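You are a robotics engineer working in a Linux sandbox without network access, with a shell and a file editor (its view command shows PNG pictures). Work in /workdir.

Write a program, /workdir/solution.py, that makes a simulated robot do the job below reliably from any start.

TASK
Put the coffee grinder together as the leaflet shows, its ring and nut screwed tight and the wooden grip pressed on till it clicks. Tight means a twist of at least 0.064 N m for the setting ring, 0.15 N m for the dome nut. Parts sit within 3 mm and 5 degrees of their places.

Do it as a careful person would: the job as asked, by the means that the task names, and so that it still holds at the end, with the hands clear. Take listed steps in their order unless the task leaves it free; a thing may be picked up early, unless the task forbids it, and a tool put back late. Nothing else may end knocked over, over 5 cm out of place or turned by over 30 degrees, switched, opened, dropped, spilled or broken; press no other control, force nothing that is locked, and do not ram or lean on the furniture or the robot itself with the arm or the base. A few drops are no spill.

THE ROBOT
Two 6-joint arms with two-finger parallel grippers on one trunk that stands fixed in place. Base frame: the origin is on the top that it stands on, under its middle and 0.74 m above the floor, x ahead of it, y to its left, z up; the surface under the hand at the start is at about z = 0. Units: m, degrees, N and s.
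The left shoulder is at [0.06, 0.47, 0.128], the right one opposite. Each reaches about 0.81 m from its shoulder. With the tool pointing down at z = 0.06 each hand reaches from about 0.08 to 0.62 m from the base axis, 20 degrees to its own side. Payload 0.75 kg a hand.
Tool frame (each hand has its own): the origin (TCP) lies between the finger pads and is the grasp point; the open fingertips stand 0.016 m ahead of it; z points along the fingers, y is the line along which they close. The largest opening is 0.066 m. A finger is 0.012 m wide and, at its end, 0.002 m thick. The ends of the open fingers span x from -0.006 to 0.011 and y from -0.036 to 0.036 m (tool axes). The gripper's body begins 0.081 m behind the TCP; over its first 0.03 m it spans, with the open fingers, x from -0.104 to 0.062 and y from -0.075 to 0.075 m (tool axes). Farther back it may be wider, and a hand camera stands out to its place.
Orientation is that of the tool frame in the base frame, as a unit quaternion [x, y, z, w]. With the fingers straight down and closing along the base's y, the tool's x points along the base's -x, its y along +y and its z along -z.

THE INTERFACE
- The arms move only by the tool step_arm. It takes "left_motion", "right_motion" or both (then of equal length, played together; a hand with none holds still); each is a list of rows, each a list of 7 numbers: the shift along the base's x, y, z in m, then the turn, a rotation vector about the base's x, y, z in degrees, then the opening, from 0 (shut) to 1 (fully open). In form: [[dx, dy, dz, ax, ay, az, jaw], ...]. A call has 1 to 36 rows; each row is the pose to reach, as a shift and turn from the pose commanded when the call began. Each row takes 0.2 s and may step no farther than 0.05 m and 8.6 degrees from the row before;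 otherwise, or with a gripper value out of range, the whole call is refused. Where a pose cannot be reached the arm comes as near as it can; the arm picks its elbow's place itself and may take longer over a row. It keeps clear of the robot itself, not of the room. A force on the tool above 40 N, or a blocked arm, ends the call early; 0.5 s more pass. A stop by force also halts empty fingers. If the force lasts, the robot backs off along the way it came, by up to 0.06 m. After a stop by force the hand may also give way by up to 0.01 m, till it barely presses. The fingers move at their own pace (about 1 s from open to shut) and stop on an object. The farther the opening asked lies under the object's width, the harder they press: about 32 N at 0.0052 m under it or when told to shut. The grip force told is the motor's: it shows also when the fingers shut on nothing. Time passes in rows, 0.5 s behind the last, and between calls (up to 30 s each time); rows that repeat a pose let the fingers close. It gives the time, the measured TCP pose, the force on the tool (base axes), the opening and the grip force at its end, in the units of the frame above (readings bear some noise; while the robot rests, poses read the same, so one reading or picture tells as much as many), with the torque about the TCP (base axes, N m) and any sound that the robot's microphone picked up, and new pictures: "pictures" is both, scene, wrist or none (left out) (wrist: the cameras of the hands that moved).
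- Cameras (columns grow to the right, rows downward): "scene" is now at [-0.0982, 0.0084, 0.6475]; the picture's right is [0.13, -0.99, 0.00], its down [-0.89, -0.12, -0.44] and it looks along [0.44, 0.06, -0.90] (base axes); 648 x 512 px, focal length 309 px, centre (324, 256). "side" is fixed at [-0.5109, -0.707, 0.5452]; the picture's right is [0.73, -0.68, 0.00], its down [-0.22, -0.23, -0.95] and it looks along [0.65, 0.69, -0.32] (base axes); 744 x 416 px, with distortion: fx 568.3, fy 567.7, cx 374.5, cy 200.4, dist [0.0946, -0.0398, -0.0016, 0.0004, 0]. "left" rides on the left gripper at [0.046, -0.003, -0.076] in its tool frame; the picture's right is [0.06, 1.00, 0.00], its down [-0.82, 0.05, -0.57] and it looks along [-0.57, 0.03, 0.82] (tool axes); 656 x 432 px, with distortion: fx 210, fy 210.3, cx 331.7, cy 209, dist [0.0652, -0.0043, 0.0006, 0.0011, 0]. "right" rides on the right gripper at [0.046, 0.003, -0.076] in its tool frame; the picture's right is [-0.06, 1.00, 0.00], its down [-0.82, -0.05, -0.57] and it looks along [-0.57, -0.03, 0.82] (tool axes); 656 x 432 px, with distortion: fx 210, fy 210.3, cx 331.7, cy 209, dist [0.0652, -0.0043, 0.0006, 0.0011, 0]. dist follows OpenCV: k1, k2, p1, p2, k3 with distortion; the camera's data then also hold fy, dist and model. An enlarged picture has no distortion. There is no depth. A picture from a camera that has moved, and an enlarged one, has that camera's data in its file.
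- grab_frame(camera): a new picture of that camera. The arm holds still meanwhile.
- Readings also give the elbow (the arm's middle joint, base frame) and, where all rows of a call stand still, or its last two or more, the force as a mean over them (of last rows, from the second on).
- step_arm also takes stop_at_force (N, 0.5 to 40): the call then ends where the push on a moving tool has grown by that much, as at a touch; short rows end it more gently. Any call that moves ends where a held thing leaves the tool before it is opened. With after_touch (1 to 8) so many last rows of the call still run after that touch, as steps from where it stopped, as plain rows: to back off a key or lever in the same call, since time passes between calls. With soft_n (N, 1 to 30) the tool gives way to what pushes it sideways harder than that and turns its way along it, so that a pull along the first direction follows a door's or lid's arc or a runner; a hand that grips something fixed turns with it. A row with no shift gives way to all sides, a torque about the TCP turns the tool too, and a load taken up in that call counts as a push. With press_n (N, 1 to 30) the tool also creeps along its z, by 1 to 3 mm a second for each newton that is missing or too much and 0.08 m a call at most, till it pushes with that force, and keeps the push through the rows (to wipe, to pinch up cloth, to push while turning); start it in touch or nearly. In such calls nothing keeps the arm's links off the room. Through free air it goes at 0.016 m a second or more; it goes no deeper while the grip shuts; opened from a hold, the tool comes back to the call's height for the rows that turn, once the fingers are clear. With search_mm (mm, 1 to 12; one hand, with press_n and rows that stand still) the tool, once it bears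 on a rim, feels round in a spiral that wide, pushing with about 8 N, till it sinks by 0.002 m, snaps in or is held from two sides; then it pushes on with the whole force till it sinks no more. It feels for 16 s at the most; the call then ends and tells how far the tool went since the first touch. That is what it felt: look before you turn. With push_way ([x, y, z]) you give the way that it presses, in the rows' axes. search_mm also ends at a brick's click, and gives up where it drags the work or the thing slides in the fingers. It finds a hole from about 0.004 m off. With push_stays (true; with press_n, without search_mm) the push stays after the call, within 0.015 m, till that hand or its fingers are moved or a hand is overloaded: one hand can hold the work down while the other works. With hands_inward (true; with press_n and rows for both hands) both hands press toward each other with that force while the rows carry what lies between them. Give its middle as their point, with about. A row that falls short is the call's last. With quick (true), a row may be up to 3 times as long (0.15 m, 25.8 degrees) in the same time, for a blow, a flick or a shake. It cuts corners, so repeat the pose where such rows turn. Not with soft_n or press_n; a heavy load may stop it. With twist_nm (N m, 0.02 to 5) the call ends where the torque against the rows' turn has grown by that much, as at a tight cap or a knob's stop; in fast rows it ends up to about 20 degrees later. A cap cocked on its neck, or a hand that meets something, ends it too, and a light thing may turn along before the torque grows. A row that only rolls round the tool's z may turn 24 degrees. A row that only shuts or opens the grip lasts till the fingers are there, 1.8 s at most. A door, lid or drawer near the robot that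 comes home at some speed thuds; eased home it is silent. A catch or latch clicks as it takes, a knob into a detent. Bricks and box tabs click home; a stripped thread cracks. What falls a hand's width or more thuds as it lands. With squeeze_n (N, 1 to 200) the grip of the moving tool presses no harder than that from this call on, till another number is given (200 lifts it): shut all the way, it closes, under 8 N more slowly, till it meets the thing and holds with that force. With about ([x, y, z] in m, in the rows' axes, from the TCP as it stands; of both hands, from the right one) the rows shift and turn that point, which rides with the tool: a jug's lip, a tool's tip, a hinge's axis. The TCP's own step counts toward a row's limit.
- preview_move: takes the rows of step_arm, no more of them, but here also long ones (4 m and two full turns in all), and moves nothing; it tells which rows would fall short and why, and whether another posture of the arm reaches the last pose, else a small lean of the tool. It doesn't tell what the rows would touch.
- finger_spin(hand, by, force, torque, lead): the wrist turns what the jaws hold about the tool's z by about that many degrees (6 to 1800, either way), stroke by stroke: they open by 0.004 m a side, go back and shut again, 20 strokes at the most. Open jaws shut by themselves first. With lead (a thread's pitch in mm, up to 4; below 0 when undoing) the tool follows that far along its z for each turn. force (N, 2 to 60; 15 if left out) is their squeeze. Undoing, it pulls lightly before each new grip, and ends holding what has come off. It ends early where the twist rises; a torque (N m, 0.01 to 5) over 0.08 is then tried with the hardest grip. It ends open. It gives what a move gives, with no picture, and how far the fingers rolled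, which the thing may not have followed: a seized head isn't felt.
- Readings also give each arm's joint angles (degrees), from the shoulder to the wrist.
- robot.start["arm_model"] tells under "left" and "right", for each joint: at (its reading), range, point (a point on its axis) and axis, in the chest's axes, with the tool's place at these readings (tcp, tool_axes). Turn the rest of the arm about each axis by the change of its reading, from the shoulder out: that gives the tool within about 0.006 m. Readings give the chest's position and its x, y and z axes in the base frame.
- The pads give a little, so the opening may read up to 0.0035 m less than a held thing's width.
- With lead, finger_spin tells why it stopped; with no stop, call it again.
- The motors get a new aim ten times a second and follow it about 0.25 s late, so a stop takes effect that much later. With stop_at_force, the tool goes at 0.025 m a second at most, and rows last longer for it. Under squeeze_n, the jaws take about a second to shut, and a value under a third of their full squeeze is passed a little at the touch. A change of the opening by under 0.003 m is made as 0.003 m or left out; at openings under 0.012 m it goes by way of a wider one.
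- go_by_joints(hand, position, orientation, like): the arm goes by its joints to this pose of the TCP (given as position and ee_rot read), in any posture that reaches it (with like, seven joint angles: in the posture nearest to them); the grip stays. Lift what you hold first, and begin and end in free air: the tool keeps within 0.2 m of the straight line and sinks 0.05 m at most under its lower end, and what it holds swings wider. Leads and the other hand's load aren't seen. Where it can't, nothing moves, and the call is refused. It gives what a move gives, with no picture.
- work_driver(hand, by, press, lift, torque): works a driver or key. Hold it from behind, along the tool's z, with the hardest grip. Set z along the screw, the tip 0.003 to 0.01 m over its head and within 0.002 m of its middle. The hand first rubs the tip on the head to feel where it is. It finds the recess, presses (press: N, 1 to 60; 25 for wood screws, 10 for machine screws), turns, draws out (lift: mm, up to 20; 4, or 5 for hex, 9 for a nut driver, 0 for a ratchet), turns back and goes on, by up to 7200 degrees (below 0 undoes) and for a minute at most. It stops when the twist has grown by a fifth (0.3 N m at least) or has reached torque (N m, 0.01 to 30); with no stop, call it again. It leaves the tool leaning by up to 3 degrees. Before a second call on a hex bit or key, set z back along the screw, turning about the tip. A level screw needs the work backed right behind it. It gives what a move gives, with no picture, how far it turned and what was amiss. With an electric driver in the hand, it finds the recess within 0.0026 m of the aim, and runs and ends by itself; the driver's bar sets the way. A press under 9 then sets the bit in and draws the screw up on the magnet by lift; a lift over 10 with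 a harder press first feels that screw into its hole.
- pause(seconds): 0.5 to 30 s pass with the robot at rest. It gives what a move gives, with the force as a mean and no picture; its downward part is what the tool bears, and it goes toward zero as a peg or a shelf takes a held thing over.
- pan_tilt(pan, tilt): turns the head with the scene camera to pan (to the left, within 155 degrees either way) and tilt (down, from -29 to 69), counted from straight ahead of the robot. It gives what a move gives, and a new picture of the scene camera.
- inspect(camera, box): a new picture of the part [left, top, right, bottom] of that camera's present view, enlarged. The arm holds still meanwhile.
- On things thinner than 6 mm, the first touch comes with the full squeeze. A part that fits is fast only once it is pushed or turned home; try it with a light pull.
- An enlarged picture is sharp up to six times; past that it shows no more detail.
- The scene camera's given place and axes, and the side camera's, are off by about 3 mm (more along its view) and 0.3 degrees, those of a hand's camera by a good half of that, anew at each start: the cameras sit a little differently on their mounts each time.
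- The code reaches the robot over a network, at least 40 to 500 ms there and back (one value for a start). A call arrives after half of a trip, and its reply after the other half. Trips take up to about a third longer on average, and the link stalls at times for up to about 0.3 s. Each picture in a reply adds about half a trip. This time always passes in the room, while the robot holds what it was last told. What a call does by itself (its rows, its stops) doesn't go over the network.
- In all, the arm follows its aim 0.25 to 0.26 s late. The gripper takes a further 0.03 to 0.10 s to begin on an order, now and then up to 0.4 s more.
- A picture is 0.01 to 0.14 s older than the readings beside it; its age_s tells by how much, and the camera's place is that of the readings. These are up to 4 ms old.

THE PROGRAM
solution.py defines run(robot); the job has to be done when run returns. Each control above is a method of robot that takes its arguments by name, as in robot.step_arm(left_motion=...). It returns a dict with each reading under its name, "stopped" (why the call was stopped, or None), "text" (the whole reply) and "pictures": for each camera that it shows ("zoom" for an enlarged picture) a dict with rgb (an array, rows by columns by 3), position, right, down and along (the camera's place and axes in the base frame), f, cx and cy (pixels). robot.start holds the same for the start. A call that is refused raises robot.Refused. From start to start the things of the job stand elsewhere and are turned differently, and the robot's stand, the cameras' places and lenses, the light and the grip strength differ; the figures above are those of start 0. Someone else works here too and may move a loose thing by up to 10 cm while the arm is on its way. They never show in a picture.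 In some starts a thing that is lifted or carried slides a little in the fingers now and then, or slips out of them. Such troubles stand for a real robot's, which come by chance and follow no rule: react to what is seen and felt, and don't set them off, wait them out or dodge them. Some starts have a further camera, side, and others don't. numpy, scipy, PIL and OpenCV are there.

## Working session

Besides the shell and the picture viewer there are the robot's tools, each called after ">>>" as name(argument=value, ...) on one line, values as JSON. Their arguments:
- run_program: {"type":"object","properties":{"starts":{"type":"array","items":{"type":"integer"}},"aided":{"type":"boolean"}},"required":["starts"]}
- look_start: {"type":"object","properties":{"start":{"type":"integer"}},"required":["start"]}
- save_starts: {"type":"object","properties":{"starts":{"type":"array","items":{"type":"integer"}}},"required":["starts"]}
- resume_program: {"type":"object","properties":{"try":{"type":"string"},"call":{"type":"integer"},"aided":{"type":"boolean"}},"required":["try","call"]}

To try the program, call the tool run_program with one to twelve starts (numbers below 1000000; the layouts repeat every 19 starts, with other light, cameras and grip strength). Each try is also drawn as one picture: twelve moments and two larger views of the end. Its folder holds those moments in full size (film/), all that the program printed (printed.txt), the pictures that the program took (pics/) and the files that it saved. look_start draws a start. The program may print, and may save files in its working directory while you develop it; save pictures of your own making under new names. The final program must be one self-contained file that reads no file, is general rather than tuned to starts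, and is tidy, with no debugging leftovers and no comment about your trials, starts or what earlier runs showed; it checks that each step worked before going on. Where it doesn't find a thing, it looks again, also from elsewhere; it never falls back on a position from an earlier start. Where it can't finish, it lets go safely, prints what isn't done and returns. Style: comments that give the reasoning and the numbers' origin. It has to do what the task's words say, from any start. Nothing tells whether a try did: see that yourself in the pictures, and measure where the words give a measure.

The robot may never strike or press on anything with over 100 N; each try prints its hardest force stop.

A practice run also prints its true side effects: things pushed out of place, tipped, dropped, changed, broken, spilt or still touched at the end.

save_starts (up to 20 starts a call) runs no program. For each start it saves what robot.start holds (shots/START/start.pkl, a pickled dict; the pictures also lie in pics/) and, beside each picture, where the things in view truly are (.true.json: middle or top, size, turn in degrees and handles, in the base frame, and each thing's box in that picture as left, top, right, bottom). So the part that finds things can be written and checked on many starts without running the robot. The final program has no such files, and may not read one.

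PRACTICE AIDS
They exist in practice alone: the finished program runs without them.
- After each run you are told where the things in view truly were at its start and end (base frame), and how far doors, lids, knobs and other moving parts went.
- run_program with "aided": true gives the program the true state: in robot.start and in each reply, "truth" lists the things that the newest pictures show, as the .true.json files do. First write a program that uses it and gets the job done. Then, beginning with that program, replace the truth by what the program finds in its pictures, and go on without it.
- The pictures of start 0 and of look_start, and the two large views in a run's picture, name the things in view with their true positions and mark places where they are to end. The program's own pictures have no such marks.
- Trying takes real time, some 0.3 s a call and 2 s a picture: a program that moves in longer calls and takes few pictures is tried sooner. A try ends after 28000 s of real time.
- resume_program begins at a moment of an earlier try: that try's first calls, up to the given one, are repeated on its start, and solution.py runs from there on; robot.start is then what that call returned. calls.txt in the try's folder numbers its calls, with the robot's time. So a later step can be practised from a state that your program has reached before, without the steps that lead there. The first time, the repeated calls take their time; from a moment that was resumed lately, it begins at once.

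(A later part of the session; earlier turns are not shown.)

```bash
cd /workdir/dev; cat src/50_arm.py
```

```text
# ---------------------------------------------------------------------------------------------
# The arms
# ---------------------------------------------------------------------------------------------

# Link lengths (m) and joint ranges from the arm model. The ranges are cut by a few degrees,
# since the aims lead the joints.
UPPER_ARM, FOREARM, HAND = np.array([0.06, 0, 0.3]), 0.3, 0.1997
LOWEST, HIGHEST = rad([-170, -100, 20, -170, 8, -162]), rad([170, 66, 172, 170, 120, 162])
WIDEST = 0.066
GRIP_POINT = np.array([0.0025, 0, 0.0145])  # in the tool frame, just behind the middle of the fingertips
CAMERA_PLACE = {'left': (0.0465, -0.0028, -0.0761), 'right': (0.0464, 0.0028, -0.0761)}


class Trouble(Exception):
    """A step didn't go as planned."""


def hand_at(point, facing, lean=0.0):
    """The tool's pose with the fingertips at a point, pointing down but leaning the way it faces.
    The hand's camera is at its back and looks that way."""
    axes = rz(facing) @ ry(np.pi - lean)
    return pose(point - axes @ GRIP_POINT, axes)


@functools.cache
def hand_balls(opening):
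    """The hand as balls (x, y, z, radius) in the tool frame."""
    balls = []
    for z in (16, 10, 2, -8, -20, -34, -48, -62, -76):
        corners = finger_section(z, opening)
        for x, y, _ in np.r_[corners, (corners[::2] + corners[1::2]) / 2]:
            balls += [(x, y, z, 0.04 * (16 - z)), (x, -y, z, 0.04 * (16 - z))]
    balls += [(x, y, -96, 20) for x in (-20, 20) for y in range(-63, 64, 21)]  # the rail
    balls += [(x, y, -100, 24) for x in (-85, -60, -35) for y in (-10, 10)] + [(-75, 0, -135, 30)]  # the bracket
    balls += [(46, 0, -84, 23)] + [(0, 0, z, 42) for z in (-130, -165, -200)]  # the camera and the wrist
    return np.array(balls) * MM


class Arm:
    """One arm. Its joints are read with errors of several degrees, which the belief learns; poses here are true ones."""

    def __init__(self, cell, name):
        self.cell, self.name, self.side = cell, name, -1 if name == 'left' else 1
        self.shoulder = np.array([0.06, -0.47 * self.side, 0.128])
        self.command, self.command_known = self.reading(), False
        self.opening, self.load = WIDEST, None
        self.trim = np.zeros((2, 6))
        camera = Picture(cell.robot.start['pictures'][name]).pose
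        self.mount = pose(CAMERA_PLACE[name], (inv(self.reading()) @ camera)[:3, :3])
        self.picture_offsets = [gap(camera @ inv(self.mount), self.reading())]
        cell.belief.put(name + ' joints', np.zeros(6), np.diag(rad([0.5, 0.5, 0.5, 2.5, 3, 2.5]) ** 2))
        cell.belief.put(name + ' base', np.eye(4), spread([9, 9, 4], 0.05))
        cell.belief.put(name + ' camera', self.mount, spread(1.7, 0.2))

    def __repr__(self):
        return self.name + ' hand'

    # Kinematics

    def links(self, q):
        """The elbow's place and the tool's pose."""
        heading = rz(self.side * q[0])
        elbow = self.shoulder + heading @ ry(q[1]) @ UPPER_ARM
        forearm = heading @ ry(q[1] + q[2])
        axes = forearm @ rz(self.side * q[3]) @ ry(q[4]) @ rz(self.side * q[5])
        return elbow, pose(elbow + FOREARM * forearm[:, 2] + HAND * axes[:, 2], axes)

    def solve(self, frame):
        """The joint angles for a pose, with the elbow up. Out of reach the arm is stretched."""
        wrist = frame[:3, 3] - HAND * frame[:3, 2] - self.shoulder
        upper, crook = norm(UPPER_ARM), np.arctan2(UPPER_ARM[0], UPPER_ARM[2])
        bend = np.arccos(np.clip((wrist @ wrist - upper ** 2 - FOREARM ** 2) / (2 * upper * FOREARM), -1, 1))
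        rise = np.arctan2(norm(wrist[:2]), wrist[2]) - np.arctan2(FOREARM * np.sin(bend), upper + FOREARM * np.cos(bend))
        rest = (rz(bearing(wrist)) @ ry(rise + bend)).T @ frame[:3, :3]
        return np.array([self.side * bearing(wrist), rise - crook, bend + crook, self.side * bearing(rest[:2, 2]),
                         np.arccos(np.clip(rest[2, 2], -1, 1)), self.side * np.arctan2(rest[2, 1], -rest[2, 0])])

    def reading(self):
        now = self.cell.readings
        return pose(now[self.name + '_position'], Rotation.from_quat(now[self.name + '_ee_rot']).as_matrix())

    def joints(self):
        return self.solve(self.reading())

    def width(self):
        return self.cell.readings[self.name + '_grip_width']

    def tool(self, q=None, values=None):
        values = self.cell.belief.values if values is None else values
        q = self.joints() if q is None else q
        return values[self.name + ' base'] @ self.links(q + values[self.name + ' joints'])[1]

    def joints_for(self, frame):
        values = self.cell.belief.values
        return self.solve(inv(values[self.name + ' base']) @ frame) - values[self.name + ' joints']

    def reaches(self, frame):
        q = self.joints_for(frame)
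        return bool(np.all((q > LOWEST) & (q < HIGHEST)))

    def balls(self, q, opening, load=None):
        """The forearm, the hand and what it holds (a part and its pose in the hand) as balls in the room."""
        balls = hand_balls(round(opening, 3))
        if load:
            balls = np.r_[balls, np.column_stack([apply(load[1], load[0].hull), np.zeros(len(load[0].hull))])]
        tool, elbow = self.tool(q), self.links(q)[0]
        forearm = np.linspace(apply(tool, (0, 0, -HAND)), elbow, 7)[1:]
        return np.r_[np.column_stack([apply(tool, balls[:, :3]), balls[:, 3]]), np.column_stack([forearm, np.full(6, 0.032)])]

    def carried(self):
        return (self.load, self.cell.belief.values[self.load]) if self.load else None

    # Motion

    def lag(self, q, ways):
        """How far each joint comes to rest from its aim after moving up (1), down (-1) or not at all.
        Sag and friction grow with the weight on the shoulder and the elbow; the trim is learned on the way."""
        out = 0.06 * np.cos(q[1]) + 0.3 * np.sin(q[1]) + 0.3 * np.sin(q[1] + q[2])
        fore = 0.3 * np.sin(q[1] + q[2])
        sag = rad([0, 0.33 + 1.95 * out, 1.3 * fore, 0, 0, 0])
        friction = rad([0.18, 0.17 + 1.95 * out, 0.12 + 1.1 * fore, 0.17, 0.28, 0.25])
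        return sag - ways * friction + (self.trim[0] * (1 + ways) + self.trim[1] * (1 - ways)) / 2

    def send(self, frames, **options):
        """Commands the poses in turn. Tells whether the arm went through them all."""
        dense = [self.command]
        for frame in frames:
            start, step = dense[-1], gap(dense[-1], frame)
            count = int(max(norm(step[:3]) / 0.048, norm(step[3:]) / rad(8.4))) + 1
            dense += [nudged(start, step * (k + 1) / count) for k in range(count)]
        for first in range(1, len(dense), 21):  # less than half a turn in one call
            chunk = dense[first:first + 21]
            steps = [gap(self.command, frame) for frame in chunk]
            rows = [[*step[:3].tolist(), *deg(step[3:]).tolist(), float(self.opening / WIDEST)] for step in steps]
            reply = self.cell.call('step_arm', **{self.name + '_motion': rows}, **options)
            self.command = chunk[-1]
            if reply['stopped'] or 'out of reach' in reply['text']:
                self.command, self.command_known = self.reading(), False
                return False
        return True

    def follow(self, path, free=True, **options):
        """Takes the joints along a path, each aim leading its joint by the lag. At the end the aims
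        go to where the joints carry no friction, or they would creep on."""
        start = at = self.joints()
        ways, aims = np.zeros(6), []
        for q in path:
            moves = np.abs(q - at) > rad(0.05)
            ways, at = np.where(moves, np.sign(q - at), ways), np.where(moves, q, at)
            aims.append(at - self.lag(at, ways))
        aims += [aims[-1]] * 2 + [at - self.lag(at, 0)]
        done = self.send([self.links(q)[1] for q in aims], **options)
        if done and free:
            # A joint that didn't get going tells only that its lag is at least the miss.
            miss = np.clip(self.joints() - at, -rad(1), rad(1)) * np.abs(ways)
            self.trim += miss * np.array([0.3 + 0.15 * ways, 0.3 - 0.15 * ways])
        return done

    def line(self, frame, speed=0.1, **options):
        """Goes straight to a pose."""
        start = self.tool()
        step = gap(start, frame)
        count = int(max(norm(step[:3]) / (0.2 * speed), norm(step[3:]) / rad(6))) + 1
        path = [self.joints_for(nudged(start, step * (k + 1) / count)) for k in range(count)]
        if np.any(np.abs(np.diff([self.joints()] + path, axis=0)) > rad(40)) or np.any((path < LOWEST - rad(5)) | (path > HIGHEST + rad(3))):
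            raise Trouble(f'the {self} cannot go straight there')
        return self.follow(path, **options)

    def miss(self, frame, point=GRIP_POINT):
        """How far a point of the tool is from where it would be at the given pose."""
        return apply(self.tool(), point) - apply(frame, point)

    def settle(self, frame, within, point=GRIP_POINT, height=1.5 * MM, tries=6):
        """Every move ends about half a millimetre off at random, so it is repeated till it is good."""
        for _ in range(tries):
            miss = self.miss(frame, point)
            if norm(miss[:2]) < within and abs(miss[2]) < height and norm(gap(self.tool(), frame)[3:]) < rad(0.8):
                return True
            if not self.line(frame):
                raise Trouble(f'the {self} met something')
        return False

    def grip(self, opening, **options):
        self.opening = float(np.clip(opening, 0, WIDEST))
        self.send([self.command] * 2, **options)

    def resume(self):
        """After a stop the commanded pose isn't known well; a move by joints sets it anew."""
        if not self.command_known:
            q = self.joints()
            frame = self.links(q - self.lag(q, 0))[1]
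            like = deg(np.insert(q, 2, 0)).tolist()
            try:
                self.cell.call('go_by_joints', hand=self.name, position=frame[:3, 3].tolist(),
                               orientation=Rotation.from_matrix(frame[:3, :3]).as_quat().tolist(), like=like)
                self.command, self.command_known = frame, True
            except self.cell.robot.Refused:
                pass

    # Finding a way

    def room(self, path, opening=None, load=None, without=()):
        """The least distance to anything at each of the joint angles."""
        opening = self.width() if opening is None else opening
        return self.cell.distance(np.array([self.balls(q, opening, load or self.carried()) for q in path]), self, without)

    def raised(self, q, height):
        """The joint angles with the tool lifted to a height, drawn in as far as that takes."""
        frame = self.tool(q)
        frame[2, 3] = max(frame[2, 3], height)
        inward = np.r_[unit((self.shoulder - frame[:3, 3])[:2]), 0]
        for back in np.arange(0, 0.3, 0.03):
            if self.reaches(shifted(frame, inward * back)):
                return self.joints_for(shifted(frame, inward * back))
        return q

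    def between(self, corners):
        """Joint angles along the corners, in steps that fit a row."""
        path = []
        for a, b in zip(corners, corners[1:]):
            marks = [self.links(q)[1] for q in np.linspace(a, b, 7)]
            steps = np.array([gap(*pair) for pair in zip(marks, marks[1:])])
            count = int(6 * max(norm(steps[:, :3], axis=1).max() / 0.042, norm(steps[:, 3:], axis=1).max() / rad(8))) + 1
            path += list(np.linspace(a, b, count + 1)[1:]) if np.abs(a - b).max() > 1e-6 else []
        return path or [corners[-1]]

    def way_to(self, goal):
        """The lowest way over everything. Near its ends it may be as tight as they are."""
        start = self.joints()
        ends = self.room([start, goal])
        places = [self.tool(q)[:3, 3] for q in (start, goal)]
        best = (-np.inf, None)
        for height, inward in itertools.product((0, 0.1, 0.14, 0.18, 0.22, 0.26, 0.3, 0.34, 0.38), (False, True)):
            corners = [start, self.raised(start, height), self.raised(goal, height), goal]
            if inward:
                corners.insert(2, np.r_[corners[2][0], corners[1][1:]] if corners[1][1] < corners[2][1] else np.r_[corners[1][0], corners[2][1:]])
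            path = self.between(corners)
            checks = np.array([q for pair in zip([start] + path, path) for q in np.linspace(*pair, 3)[1:]])
            passed = np.array([self.tool(q)[:3, 3] for q in checks])
            needed = np.min([end - 3 * MM + 0.08 * norm(passed - place, axis=1) for end, place in zip(ends, places)], axis=0)
            spare = np.min(self.room(checks) - np.minimum(needed, 0.025))
            if spare >= 0:
                return path
            best = max(best, (spare, path), key=lambda item: item[0])
        if best[0] < -0.012:
            raise Trouble(f'the {self} finds no free way')
        return best[1]

    def travel(self, frame, opening=None):
        """Goes to a pose through free air."""
        if not self.reaches(frame):
            raise Trouble(f'the {self} does not reach there')
        self.resume()
        path = self.way_to(self.joints_for(frame))
        if opening is not None:
            self.opening = min(opening, WIDEST)
        before = path[-2] if len(path) > 1 else self.joints()
        if not self.follow(path[:-1] + [before + (path[-1] - before) * share for share in (0.6, 0.9, 1)]):
            raise Trouble(f'the {self} was stopped on its way')

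    def park(self):
        """Swings the hand out to its own side, where it hides nothing from the head."""
        heading = -self.side * rad(50)
        frame = hand_at(self.shoulder + rz(heading) @ (0.27, 0, 0.15), heading)
        if norm(self.miss(frame)) > 0.05:
            self.travel(frame)
```

```bash
cd /workdir/dev; cat src/60_cell.py src/70_hands.py; cat hooks.py build.py x1.py sh.py
```

```text
# ---------------------------------------------------------------------------------------------
# The table, and looking at it
# ---------------------------------------------------------------------------------------------

# The robot's own bulk: the head's mast, which leans back, and the foot of each arm.
ROBOT_BLOCKS = np.array([post(54, 0, 35), post(40, 35, 80), post(26, 80, 200, x=-15), post(28, 200, 330, x=-35), post(28, 330, 500, x=-58)]
                        + [b for y in (470, -470) for b in (post(100, 0, 20, 60, y), post(68, 20, 165, 60, y), block(-140, 0, y - 55, y + 55, 0, 75))])


def block_distance(points, blocks):
    """From points to the nearest of the blocks; negative inside."""
    beyond = np.abs(points[..., None, :] - blocks[:, :3]) - blocks[:, 3:6]
    flat = beyond[..., :2] + blocks[:, 6:]
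    flat = norm(np.maximum(flat, 0), axis=-1) + np.minimum(flat.max(axis=-1), 0) - blocks[:, 6]
    return (np.hypot(np.maximum(flat, 0), np.maximum(beyond[..., 2], 0)) + np.minimum(np.maximum(flat, beyond[..., 2]), 0)).min(axis=-1)


class Cell:
    """The robot with what it knows of its table."""

    def __init__(self, robot):
        self.robot, self.readings, self.belief = robot, robot.start, Belief()
        self.belief.put('scene camera', np.eye(4), spread([2, 2, 4], 0.3))
        self.lenses = {name: {key: value for key, value in data.items() if key != 'rgb'} | {'size': np.array(data['rgb'].shape[1::-1])}
                       for name, data in robot.start['pictures'].items()}
        self.head = Picture(robot.start['pictures']['scene']).pose
        self.left, self.right = self.arms = Arm(self, 'left'), Arm(self, 'right')
        self.carriers = {}  # for each part that has been found: the arm or part that its pose is counted from, or None
        self.clutter = np.zeros((0, 7))
        self.fresh = True

    def call(self, name, **arguments):
        reply = getattr(self.robot, name)(**arguments)
        self.fresh = 'left_position' in reply
        if self.fresh:
            self.readings = reply
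        return reply

    # Where things are

    def frame_of(self, thing, values=None, joints=None):
        """The pose of a part, of an arm's tool or, for None, of the room."""
        values = self.belief.values if values is None else values
        if thing is None:
            return np.eye(4)
        if thing in self.arms:
            return thing.tool((joints or {}).get(thing), values)
        return self.frame_of(self.carriers[thing], values, joints) @ values[thing]

    def note(self, part, frame, doubt):
        self.carriers[part] = None
        self.belief.put(part, frame, doubt)

    def hand_over(self, part, carrier, doubt):
        """From now on the part rides with the carrier. The doubt, in the room's axes, is what the change adds."""
        joints = {arm: arm.joints() for arm in self.arms}
        self.belief.derive(part, lambda values: inv(self.frame_of(carrier, values, joints)) @ self.frame_of(part, values, joints))
        self.carriers[part] = carrier
        both = np.kron(np.eye(2), self.frame_of(carrier)[:3, :3])
        self.belief.loosen(part, both.T @ doubt @ both)
        for arm in self.arms:
            arm.load = next((held for held, by in self.carriers.items() if by is arm), None)

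    def presume(self, part, frame, shift, turn):
        """Takes in that the part is near a pose on its carrier, within so many mm and degrees."""
        self.belief.learn(lambda values: values[part], frame, np.linalg.inv(spread(shift, turn)))

    def distance(self, balls, arm, without=()):
        """For each set of balls the least distance to the table, the things on it and the robot."""
        points, radii = balls[..., :3], balls[..., 3]
        least = np.minimum(points[..., 2], block_distance(points, np.r_[ROBOT_BLOCKS, self.clutter]))
        low, high = points.min(axis=(0, 1)) - 0.08, points.max(axis=(0, 1)) + 0.08
        for part, carrier in self.carriers.items():
            frame = self.frame_of(part)
            middle = apply(frame, part.shape.middle)
            if carrier is not arm and part not in without and norm(middle - np.clip(middle, low, high)) < part.shape.reach:
                least = np.minimum(least, block_distance(apply(inv(frame), points), part.blocks))
        for other in self.arms:
            if other is not arm and other not in without:
                theirs = other.balls(other.joints(), other.width())
                theirs = theirs[np.all((theirs[:, :3] > low) & (theirs[:, :3] < high), axis=1)][::-1][:120]
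                if len(theirs):
                    least = np.minimum(least, (norm(points[..., None, :] - theirs[:, :3], axis=-1) - theirs[:, 3]).min(axis=-1))
        return (least - radii).min(axis=-1)

    # Looking

    def eye(self, arm, picture=None):
        """A camera's true pose as a function of the belief's values: the head's, or that on an arm."""
        if arm is None:
            given = picture.pose if picture else self.head
            return lambda values: given @ values['scene camera']
        q = self.joints_at(arm, picture)[arm]
        return lambda values: arm.tool(q, values) @ values[arm.name + ' camera']

    def joints_at(self, arm, picture):
        """Both arms' joints when a picture was taken. A hand's camera tells its arm's pose more finely than the readings do."""
        joints = {each: each.joints() for each in self.arms}
        if arm and picture:
            joints[arm] = arm.solve(nudged(picture.pose @ inv(arm.mount), np.median(arm.picture_offsets, axis=0)))
        return joints

    def picture(self, arm, points=None, margin=0.0):
        """A picture, enlarged to the given points of the room if there are any. None if they are out of view."""
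        name = arm.name if arm else 'scene'
        fresh = self.fresh
        if points is None:
            data = self.call('grab_frame', camera=name)['pictures'][name]
        else:
            lens, seen = self.lenses[name], apply(inv(self.eye(arm)(self.belief.values)), points)
            if seen[:, 2].min() < 0.01:
                return None
            flat = seen[:, :2] / seen[:, 2:]
            flat = flat * (1 + lens.get('dist', [0])[0] * np.sum(flat ** 2, axis=1, keepdims=True))
            pixels = flat * lens['f'] + (lens['cx'], lens['cy'])
            spare = margin * lens['f'] / seen[:, 2].mean() + 2
            low, high = np.maximum(pixels.min(axis=0) - spare, 0), np.minimum(pixels.max(axis=0) + spare, lens['size'])
            if np.any(high - low < 6):
                return None
            half = lens['size'] / 2 * max(1 / 6, np.max((high - low) / lens['size']))
            middle = np.clip((low + high) / 2, half, lens['size'] - half)
            data = self.call('inspect', camera=name, box=np.round(np.r_[middle - half, middle + half]).astype(int).tolist())['pictures']['zoom']
        picture = Picture(data)
        if arm and fresh:
            arm.picture_offsets.append(gap(picture.pose @ inv(arm.mount), arm.reading()))
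        return picture

    def in_front(self, part, eye, joints):
        """What may hide the part, with its pose in the camera's frame."""
        back, others = inv(eye), []
        things = [(other.shape, self.frame_of(other, None, joints)) for other in self.carriers if other not in (part, LEAFLET)]
        things += [(fingers(round(arm.width(), 4)), arm.tool(joints[arm])) for arm in self.arms]
        middle = apply(back @ self.frame_of(part, None, joints), part.shape.middle)
        for shape, frame in things:
            theirs = apply(back @ frame, shape.middle)
            along = np.clip(theirs @ unit(middle), 0, norm(middle) + part.shape.reach)
            if norm(theirs - along * unit(middle)) < shape.reach + part.shape.reach * along / norm(middle):
                others.append((shape, back @ frame))
        return others

    def fit(self, arm, picture, part, least=0.45, learn=True):
        """Fits a part in a picture, as far from its expected pose as the doubt allows. Gives the share of
        its outline that was found, and learns from the fit if that is at least as given."""
        eye, joints = self.eye(arm, picture), self.joints_at(arm, picture)

        def view(values):
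            return inv(eye(values)) @ self.frame_of(part, values, joints)

        expected, doubt = self.belief.expect(view)
        slop = spread(0.03, 0.03) if self.carriers[part] is arm else spread(0.2, 0.1)
        doubt = doubt + slop
        others = self.in_front(part, eye(self.belief.values), joints)
        ray, axis = unit(expected[:3, 3]), expected[:3, 2]
        depth = np.sqrt(ray @ doubt[:3, :3] @ ray)
        aside = np.sqrt(max(np.trace(doubt[:3, :3]) - depth ** 2, 0) / 2)
        turn = np.sqrt(axis @ doubt[3:, 3:] @ axis)
        tilt = np.sqrt(max(np.trace(doubt[3:, 3:]) - turn ** 2, 0) / 2)
        slack = np.clip(3 * (aside + max(tilt, turn * bool(part.repeats)) * part.shape.reach), 0.7 * MM, 1.2 * MM + 0.05 * part.shape.reach)
        starts = [expected]
        if aside > 0.4 * MM:
            depths = steps_within(2.5 * depth, 0.05 * norm(expected[:3, 3]))
            turns = steps_within(min(2.5 * turn, np.pi / part.repeats), min(rad(12), 3 * MM / norm(part.shape.size[:2] / 2))) if part.repeats else [0]
            guesses = [shifted(expected @ pose(axes=rz(angle)), ray * further) for further in depths for angle in turns]
            starts += [frame for _, frame in search(picture, part.shape, guesses, 3.5 * aside + MM, others)]
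        fits = []
        for start in starts:
            frame, score, told = refine([picture], part.shape, start, expected, doubt, others, slack)
            step = gap(expected, frame)
            surprise = step @ np.linalg.solve(doubt, step)
            fits.append((score - max(surprise - 12, 0) / 100, frame, told, np.linalg.solve(doubt, step), surprise))
        score, frame, told, pull, surprise = max(fits, key=lambda item: item[0])
        self.last_fit = (arm, picture, part, frame, expected, others, score, surprise, aside)
        if learn and score >= least:
            self.belief.learn(view, frame, told, pull, slop)
        return score

    def look(self, arm, part, *more, least=0.45):
        """Takes an enlarged picture of a part and fits it there. Tells whether it was seen."""
        frame, doubt = self.belief.expect(lambda values: inv(self.eye(arm)(values)) @ self.frame_of(part, values))
        points = np.concatenate([apply(self.frame_of(each), each.hull) for each in (part, *more)])
        picture = self.picture(arm, points, 3 * np.sqrt(np.linalg.eigvalsh(doubt[:3, :3])[-1]) + 3 * MM)
        if picture is None:
            return False
        seen = self.fit(arm, picture, part, least) >= least
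        for each in more:
            self.fit(arm, picture, each)
        return seen

    def learn_mount(self, arm):
        """The fingers show where a hand's camera sits."""
        shape = fingers(arm.width(), 45)
        picture = self.picture(arm, apply(arm.tool(), shape.corners[shape.corners[:, 2] > 0]), 0.012)

        def view(values):
            return inv(values[arm.name + ' camera'])

        expected, doubt = self.belief.expect(view)
        starts = [expected] + [frame for _, frame in search(picture, shape, [expected], 6 * MM)]
        frame, score, told = max((refine([picture], shape, start, expected, doubt, slack=3 * MM) for start in starts), key=lambda fit: fit[1])
        self.last_fit = (arm, picture, Part('fingers', [slab(0, 1, 0, 1, 0, 1)], []), frame, expected, (), score, 0, 0)
        self.last_fit[2].shape = shape
        if score > 0.5:
            self.belief.learn(view, frame, told, np.linalg.solve(doubt, gap(expected, frame)), spread(0.2, 0.05))


def steps_within(limit, step):
    count = int(limit / step + 0.5)
    return np.arange(-count, count + 1) * step
# ---------------------------------------------------------------------------------------------
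# Taking and leaving
# ---------------------------------------------------------------------------------------------

SPARE = 0.016  # the fingers open this much wider than the part


def backed(frame, distance):
    return shifted(frame, -distance * frame[:3, 2])


def strain(arm, frame):
    """How awkward a pose is: near the end of the reach or of a joint's range."""
    q = arm.joints_for(frame)
    return np.sum(np.maximum(1 - np.minimum(q - LOWEST, HIGHEST - q) / rad([10, 10, 25, 10, 12, 40]), 0) ** 2) + 0.1 * abs(q[5])


def grasps(cell, arm, part, frame=None, leans=(0,), hold=None, opening=None):
    """The ways to take a part that leave room for the hand, as (cost, the tool's pose on the part), best first."""
    frame = cell.frame_of(part) if frame is None else frame
    hold = part.hold if hold is None else hold
    opening = min(part.width + SPARE, WIDEST) if opening is None else opening
    found = []
    for facing, lean in itertools.product(np.arange(0, 360, 15) if part.facings is None else part.facings, leans):
        grasp = hand_at(hold, rad(facing), rad(lean))
        # It is tried a little higher, so that what the part stands on doesn't count as being in the way.
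        poses = [shifted(frame @ grasp, UP * up) for up in (0.004, 0.015, 0.03, 0.05)]
        if all(arm.reaches(each) for each in poses):
            room = arm.room([arm.joints_for(each) for each in poses], opening, without=(part, *cell.arms)).min()
            if room > 2 * MM:
                found.append((strain(arm, poses[0]) + abs(lean) / 30 + max(5 - room / MM, 0) / 2, grasp))
    return sorted(found, key=lambda item: item[0])


def take(cell, arm, part, grasp, opening=None, lift=0.03, **options):
    """Takes a part and sees how it lies in the hand."""
    opening = min(part.width + SPARE, WIDEST) if opening is None else opening

    def aim(up):
        return shifted(cell.frame_of(part) @ grasp, UP * up)

    above = max(apply(inv(grasp), part.hull)[:, 2].min() * -1 + GRIP_POINT[2], 0.01)
    arm.travel(aim(above + 0.04), opening)
    if not cell.look(arm, part):
        raise Trouble(f'the {part} is not where it was')
    arm.line(aim(above + 0.008))
    if not cell.look(arm, part):
        raise Trouble(f'the {part} is not where it was')
    arm.settle(aim(above + 0.008), 1.2 * MM, height=3 * MM)
    arm.line(aim(2 * MM), speed=0.05)
    arm.settle(aim(0), 1.0 * MM, height=0.8 * MM)
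    arm.grip(0, **options)
    if abs(arm.width() - part.width) > 5 * MM:
        raise Trouble(f'the fingers missed the {part}')
    cell.hand_over(part, arm, spread([1, 1, 0.7], [2, 2, 4]))
    arm.line(shifted(arm.tool(), UP * lift), speed=0.05)
    cell.look(arm, part)


def leave(cell, arm, carrier=None, rise=0.04, by=SPARE):
    part = arm.load
    cell.hand_over(part, carrier, spread([0.7, 0.7, 1], 1.5))
    arm.grip(arm.width() + by)
    arm.line(shifted(arm.tool(), UP * rise), speed=0.05)
# ---- development hooks ----
import pickle, time, os, base64, zlib, traceback
np.set_printoptions(precision=2, suppress=True, linewidth=200)
DEV = dict(n=0, log=[], truth={}, calls=0, cell=None, t0=time.time())
def log(*a):
    c = DEV['cell']
    DEV['log'].append(f"[{DEV['calls']}|{c.readings['t'] if c else 0:.0f}] " + ' '.join(str(x) for x in a))
    with open('log.txt', 'a') as f: f.write(DEV['log'][-1] + '\n')
_call = Cell.call
def call(self, name, **k):
    DEV['cell'] = self
    r = _call(self, name, **k); DEV['calls'] += 1
    for t in r.get('truth') or []: DEV['truth'][t['name']] = dict(t, at=DEV['calls'])
    extra = [l for l in r['text'].split('\n') if not l.startswith(('t:', 'left_', 'right_', 'chest', 'head pan', 'left joints allow', 'right joints allow', 'truth')) and 'times; it has' not in l and l.strip()]
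    if name in ('grab_frame', 'pan_tilt'): extra = []
    if extra or r.get('stopped'): log('  >>', name, r.get('stopped'), ' | '.join(extra)[:400])
    return r
Cell.call = call
def overlay(self, tag=''):
    arm, pic, part, frame, expected, others, score, surprise, aside = self.last_fit
    im = pic.rgb.copy()
    for fr, col in ((expected, (255, 255, 0)), (frame, (255, 0, 255))):
        o = Outline(pic, part.shape, fr, others, step=5 if col[1] else 3, most=3000)
        if len(o.points):
            for u, v in np.round(o.project(fr)[1]).astype(int): im[v, u] = col
    DEV['n'] += 1; name = f"f{DEV['calls']:04d}_{DEV['n'] % 10}_{arm.name[0] if arm else 's'}_{part.name.split()[-1]}.jpg"
    cv2.imwrite(name, im[..., ::-1], [1, 92])
    g = gap(expected, frame)
    log(f"  fit {arm.name if arm else 'scene'} {part.name} {score:.2f} chi {surprise:.0f} sd {aside * 1000:.1f} d {(g[:3] * 1000).round(1)} {deg(g[3:]).round(1)} {name}")
_fit = Cell.fit
def fit(self, *a, **k):
    s = _fit(self, *a, **k); overlay(self); return s
Cell.fit = fit
_lm = Cell.learn_mount
def learn_mount(self, arm): _lm(self, arm); overlay(self)
Cell.learn_mount = learn_mount
def true_frame(part):
    t = DEV['truth'][part.name]; T = pose(t['centre'], rz(rad(t['yaw'])))
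    T[:3, 3] -= T[:3, :3] @ (part.shape.middle * [1, 1, 0]); T[2, 3] = t['foot_top_z'][0]
    return T
def tell(cell, *parts):
    for p in parts:
        f = cell.frame_of(p); t = DEV['truth'].get(p.name)
        s = f"{p.name}: believed {(f[:3, 3] * 1000).round(1)} yaw {deg(yaw_of(f)):.1f} lean {deg(lean_of(f)):.1f}"
        if t: s += f" | true({t['at']}) {(true_frame(p)[:3, 3] * 1000).round(1)} yaw {t['yaw']} tilt {t['tilt']} top {t['foot_top_z'][1]}"
        log(s)
def snap(cell, name, arm=None, part=None, margin=0.01):
    pic = cell.picture(arm) if part is None else cell.picture(arm, apply(cell.frame_of(part), part.hull), margin)
    if pic is not None: cv2.imwrite(f"s{DEV['calls']:04d}_{name}.jpg", pic.rgb[..., ::-1], [1, 92])
THINGS = lambda: {p.name: p for p in PARTS + [BOARD, LEAFLET]}
class Pk(pickle.Pickler):
    def persistent_id(self, o):
        if isinstance(o, Part) and o.name in THINGS(): return o.name
        if o is DEV['cell'].robot: return 'robot'
        if isinstance(o, type) and o.__name__ in globals() and globals()[o.__name__] is o and o.__module__ == Cell.__module__: return 'class ' + o.__name__
def checkpoint(cell, name, extra=None):
    keep = cell.readings; cell.readings = {k: v for k, v in keep.items() if k not in ('pictures', 'arm_model')}; cell.last_fit = None
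    with open(f'ck_{name}.pkl', 'wb') as f: Pk(f).dump((cell, DEV['calls'], DEV['truth'], extra))
    cell.readings = keep; log('checkpoint', name)
def restore(robot, blob):
    import io
    class Un(pickle.Unpickler):
        def persistent_load(self, i): return robot if i == 'robot' else globals()[i[6:]] if i.startswith('class ') else THINGS()[i]
    cell, DEV['calls'], DEV['truth'], extra = Un(io.BytesIO(zlib.decompress(base64.b64decode(blob)))).load()
    DEV['cell'] = cell
    return cell, extra
def aided_start(robot):
    cell = Cell(robot); DEV['cell'] = cell
    for t in robot.start['truth']: DEV['truth'][t['name']] = dict(t, at=0)
    for arm in cell.arms:
        cell.learn_mount(arm); arm.park()
    cell.head = Picture(cell.call('pan_tilt', pan=14, tilt=58)['pictures']['scene']).pose
    for p in PARTS + [BOARD, LEAFLET]:
        if p.name in DEV['truth']: cell.note(p, true_frame(p), spread([0.5, 0.5, 0.3], [0.1, 0.1, 0.5]))
    return cell
def calib(cell):
    for a in cell.arms:
        v = cell.belief.values; sd = np.sqrt(np.diag(cell.belief.expect(lambda x: a.tool(None, x))[1]))
        log(a.name, 'dq', deg(v[a.name + ' joints']), 'base', v[a.name + ' base'][:3, 3] * 1000, 'cam', gap(a.mount, v[a.name + ' camera'])[:3] * 1000, 'sd', sd[:3] * 1000, deg(sd[3:]), 'trim', deg(a.trim).ravel())
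_follow = Arm.follow
def follow(self, path, *a, **k):
    r = _follow(self, path, *a, **k); g = gap(self.links(path[-1])[1], self.reading())
    log(f"  move {self.name[0]} n={len(path)} at {(apply(self.tool(), GRIP_POINT) * 1000).round(1)} miss {(g[:3] * 1000).round(1)} {deg(g[3:]).round(1)} F {self.cell.readings[self.name + '_contact_force']} w {self.width() * 1000:.1f}")
    return r
Arm.follow = follow
def guarded(main):
    def run(robot):
        try: main(robot)
        except Exception: log(traceback.format_exc()[-900:]); print(DEV['log'][-1])
        print('calls', DEV['calls'], 'real', round(time.time() - DEV['t0']))
    return run
import sys,glob,base64,zlib
# build.py [experiment.py] [checkpoint.pkl]   |  build.py final
src='\n\n'.join(open(f).read().strip('\n')+'\n' for f in sorted(glob.glob('/workdir/dev/src/*.py')))
if sys.argv[1]!='final':
    src+='\n\n'+open('/workdir/dev/hooks.py').read()
    if len(sys.argv)>2: src+='\nBLOB = %r\n'%base64.b64encode(zlib.compress(open(sys.argv[2],'rb').read()))
    else: src+='\nBLOB = None\n'
    src+='\n'+open(sys.argv[1]).read()
compile(src,'solution.py','exec'); open('/workdir/solution.py','w').write(src); print(src.count('\n'),'lines')
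@guarded
def run(robot):
    cell=aided_start(robot); L=cell.left
    cell.look(None,BODY)
    B=cell.frame_of(BODY); hd=bearing(B[:3,3]-L.shoulder)
    for facing,lean,back in ((0,0,0.06),(120,0,0.06),(-120,0,0.06),(0,25,0.06)):
        L.travel(backed(hand_at(apply(B,(0,0,0.11)),hd+rad(facing),rad(lean)),back-0.02)); cell.look(L,BODY); calib(cell)
    checkpoint(cell,'cal')
    BODY.width=0.032; BODY.facings=(0,180)
    g=sorted(grasps(cell,L,BODY,hold=np.array([0,0.04,0.078]))+grasps(cell,L,BODY,hold=np.array([0,-0.04,0.078])),key=lambda a:a[0])[0][1]
    take(cell,L,BODY,g,lift=0.025); cell.call('pause',seconds=1); log(cell.readings['left_contact_force'],cell.readings['left_wrist_torque'],L.width())
    snap(cell,'body',None,BODY,0.03); tell(cell,BODY)
    L.line(nudged(L.tool(),np.r_[0.0,0,0,0,0,0.5],about=cell.frame_of(BODY)[:3,3]))
    snap(cell,'body',None,BODY,0.03); cell.look(L,BODY); tell(cell,BODY)
    L.line(shifted(L.tool(),UP*-0.025),speed=0.04)
    leave(cell,L); cell.look(L,BODY); tell(cell,BODY); calib(cell)
import sys,glob
from PIL import Image
from data import sheet
# sh.py run pattern...  -> pics/a.png
run=glob.glob('/workdir/runs/'+sys.argv[1]+'*')[0]; F=[]
for p in sys.argv[2:]: F+=sorted(glob.glob(run+'/'+p+'*.jpg'),key=lambda f:f.split('/')[-1][1:])
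cols=3 if len(F)<=6 else 4; size=(600,410) if cols==3 else (460,310)
sheet([Image.open(f) for f in F],'/workdir/pics/a.png',min(cols,len(F)),size,[f.split('/')[-1] for f in F])
```

```bash
cd /workdir; ls pics | head -80; ls runs; ls runs/010_start6 runs/010_start6/pics | head -80; cat runs/010_start6/calls.txt | cut -c1-150 | head -60
```

```text
a.png
b.png
c.png
lay.png
002_start0
003_start0
004_start0
004_start19
005_start0
006_start1
006_start11
006_start18
006_start3
006_start6
006_start7
007_start18
007_start3
007_start7
008_start3
008_start7
009_start7
010_start6
runs/010_start6:
calls.txt
ck_cal.pkl
f0001_1_l_fingers.jpg
f0005_2_r_fingers.jpg
f0010_3_s_body.jpg
f0013_4_l_body.jpg
f0015_5_l_body.jpg
f0018_6_l_body.jpg
f0020_7_l_body.jpg
f0022_8_l_body.jpg
f0024_9_l_body.jpg
f0031_0_l_body.jpg
f0036_1_l_body.jpg
f0040_2_l_body.jpg
film
film.png
log.txt
pics
printed.txt
s0033_body.jpg
s0035_body.jpg
solution.py

runs/010_start6/pics:
000_left.json
000_left.png
000_right.json
000_right.png
000_scene.json
000_scene.png
000_side.json
000_side.png
001_zoom.json
001_zoom.png
006_zoom.json
006_zoom.png
011_scene.json
011_scene.png
012_zoom.json
012_zoom.png
016_zoom.json
016_zoom.png
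019_zoom.json
019_zoom.png
023_zoom.json
023_zoom.png
026_zoom.json
026_zoom.png
028_zoom.json
028_zoom.png
030_zoom.json
030_zoom.png
039_zoom.json
039_zoom.png
041_zoom.json
041_zoom.png
044_zoom.json
044_zoom.png
045_zoom.json
045_zoom.png
050_zoom.json
050_zoom.png
1 0.1 s inspect
2 1.0 s go_by_joints
3 5.8 s step_arm
4 7.4 s step_arm
5 7.5 s inspect
6 8.4 s go_by_joints
7 13.2 s step_arm
8 14.1 s step_arm
9 15.3 s pan_tilt
10 15.4 s inspect
11 20.5 s step_arm
12 22.3 s step_arm
13 22.4 s inspect
14 27.4 s step_arm
15 27.5 s inspect
16 32.5 s step_arm
17 35.9 s step_arm
18 36.0 s inspect
19 40.9 s step_arm
20 41.0 s inspect
21 44.0 s step_arm
22 44.1 s inspect
23 45.8 s step_arm
24 45.9 s inspect
25 47.4 s step_arm
26 49.2 s step_arm
27 50.6 s step_arm
28 52.0 s step_arm
29 53.2 s step_arm
30 55.1 s step_arm
31 55.2 s inspect
32 56.9 s pause
33 57.0 s inspect
34 59.3 s step_arm
35 59.4 s inspect
36 59.5 s inspect
37 61.6 s step_arm
38 63.6 s step_arm
39 65.7 s step_arm
40 65.8 s inspect
```

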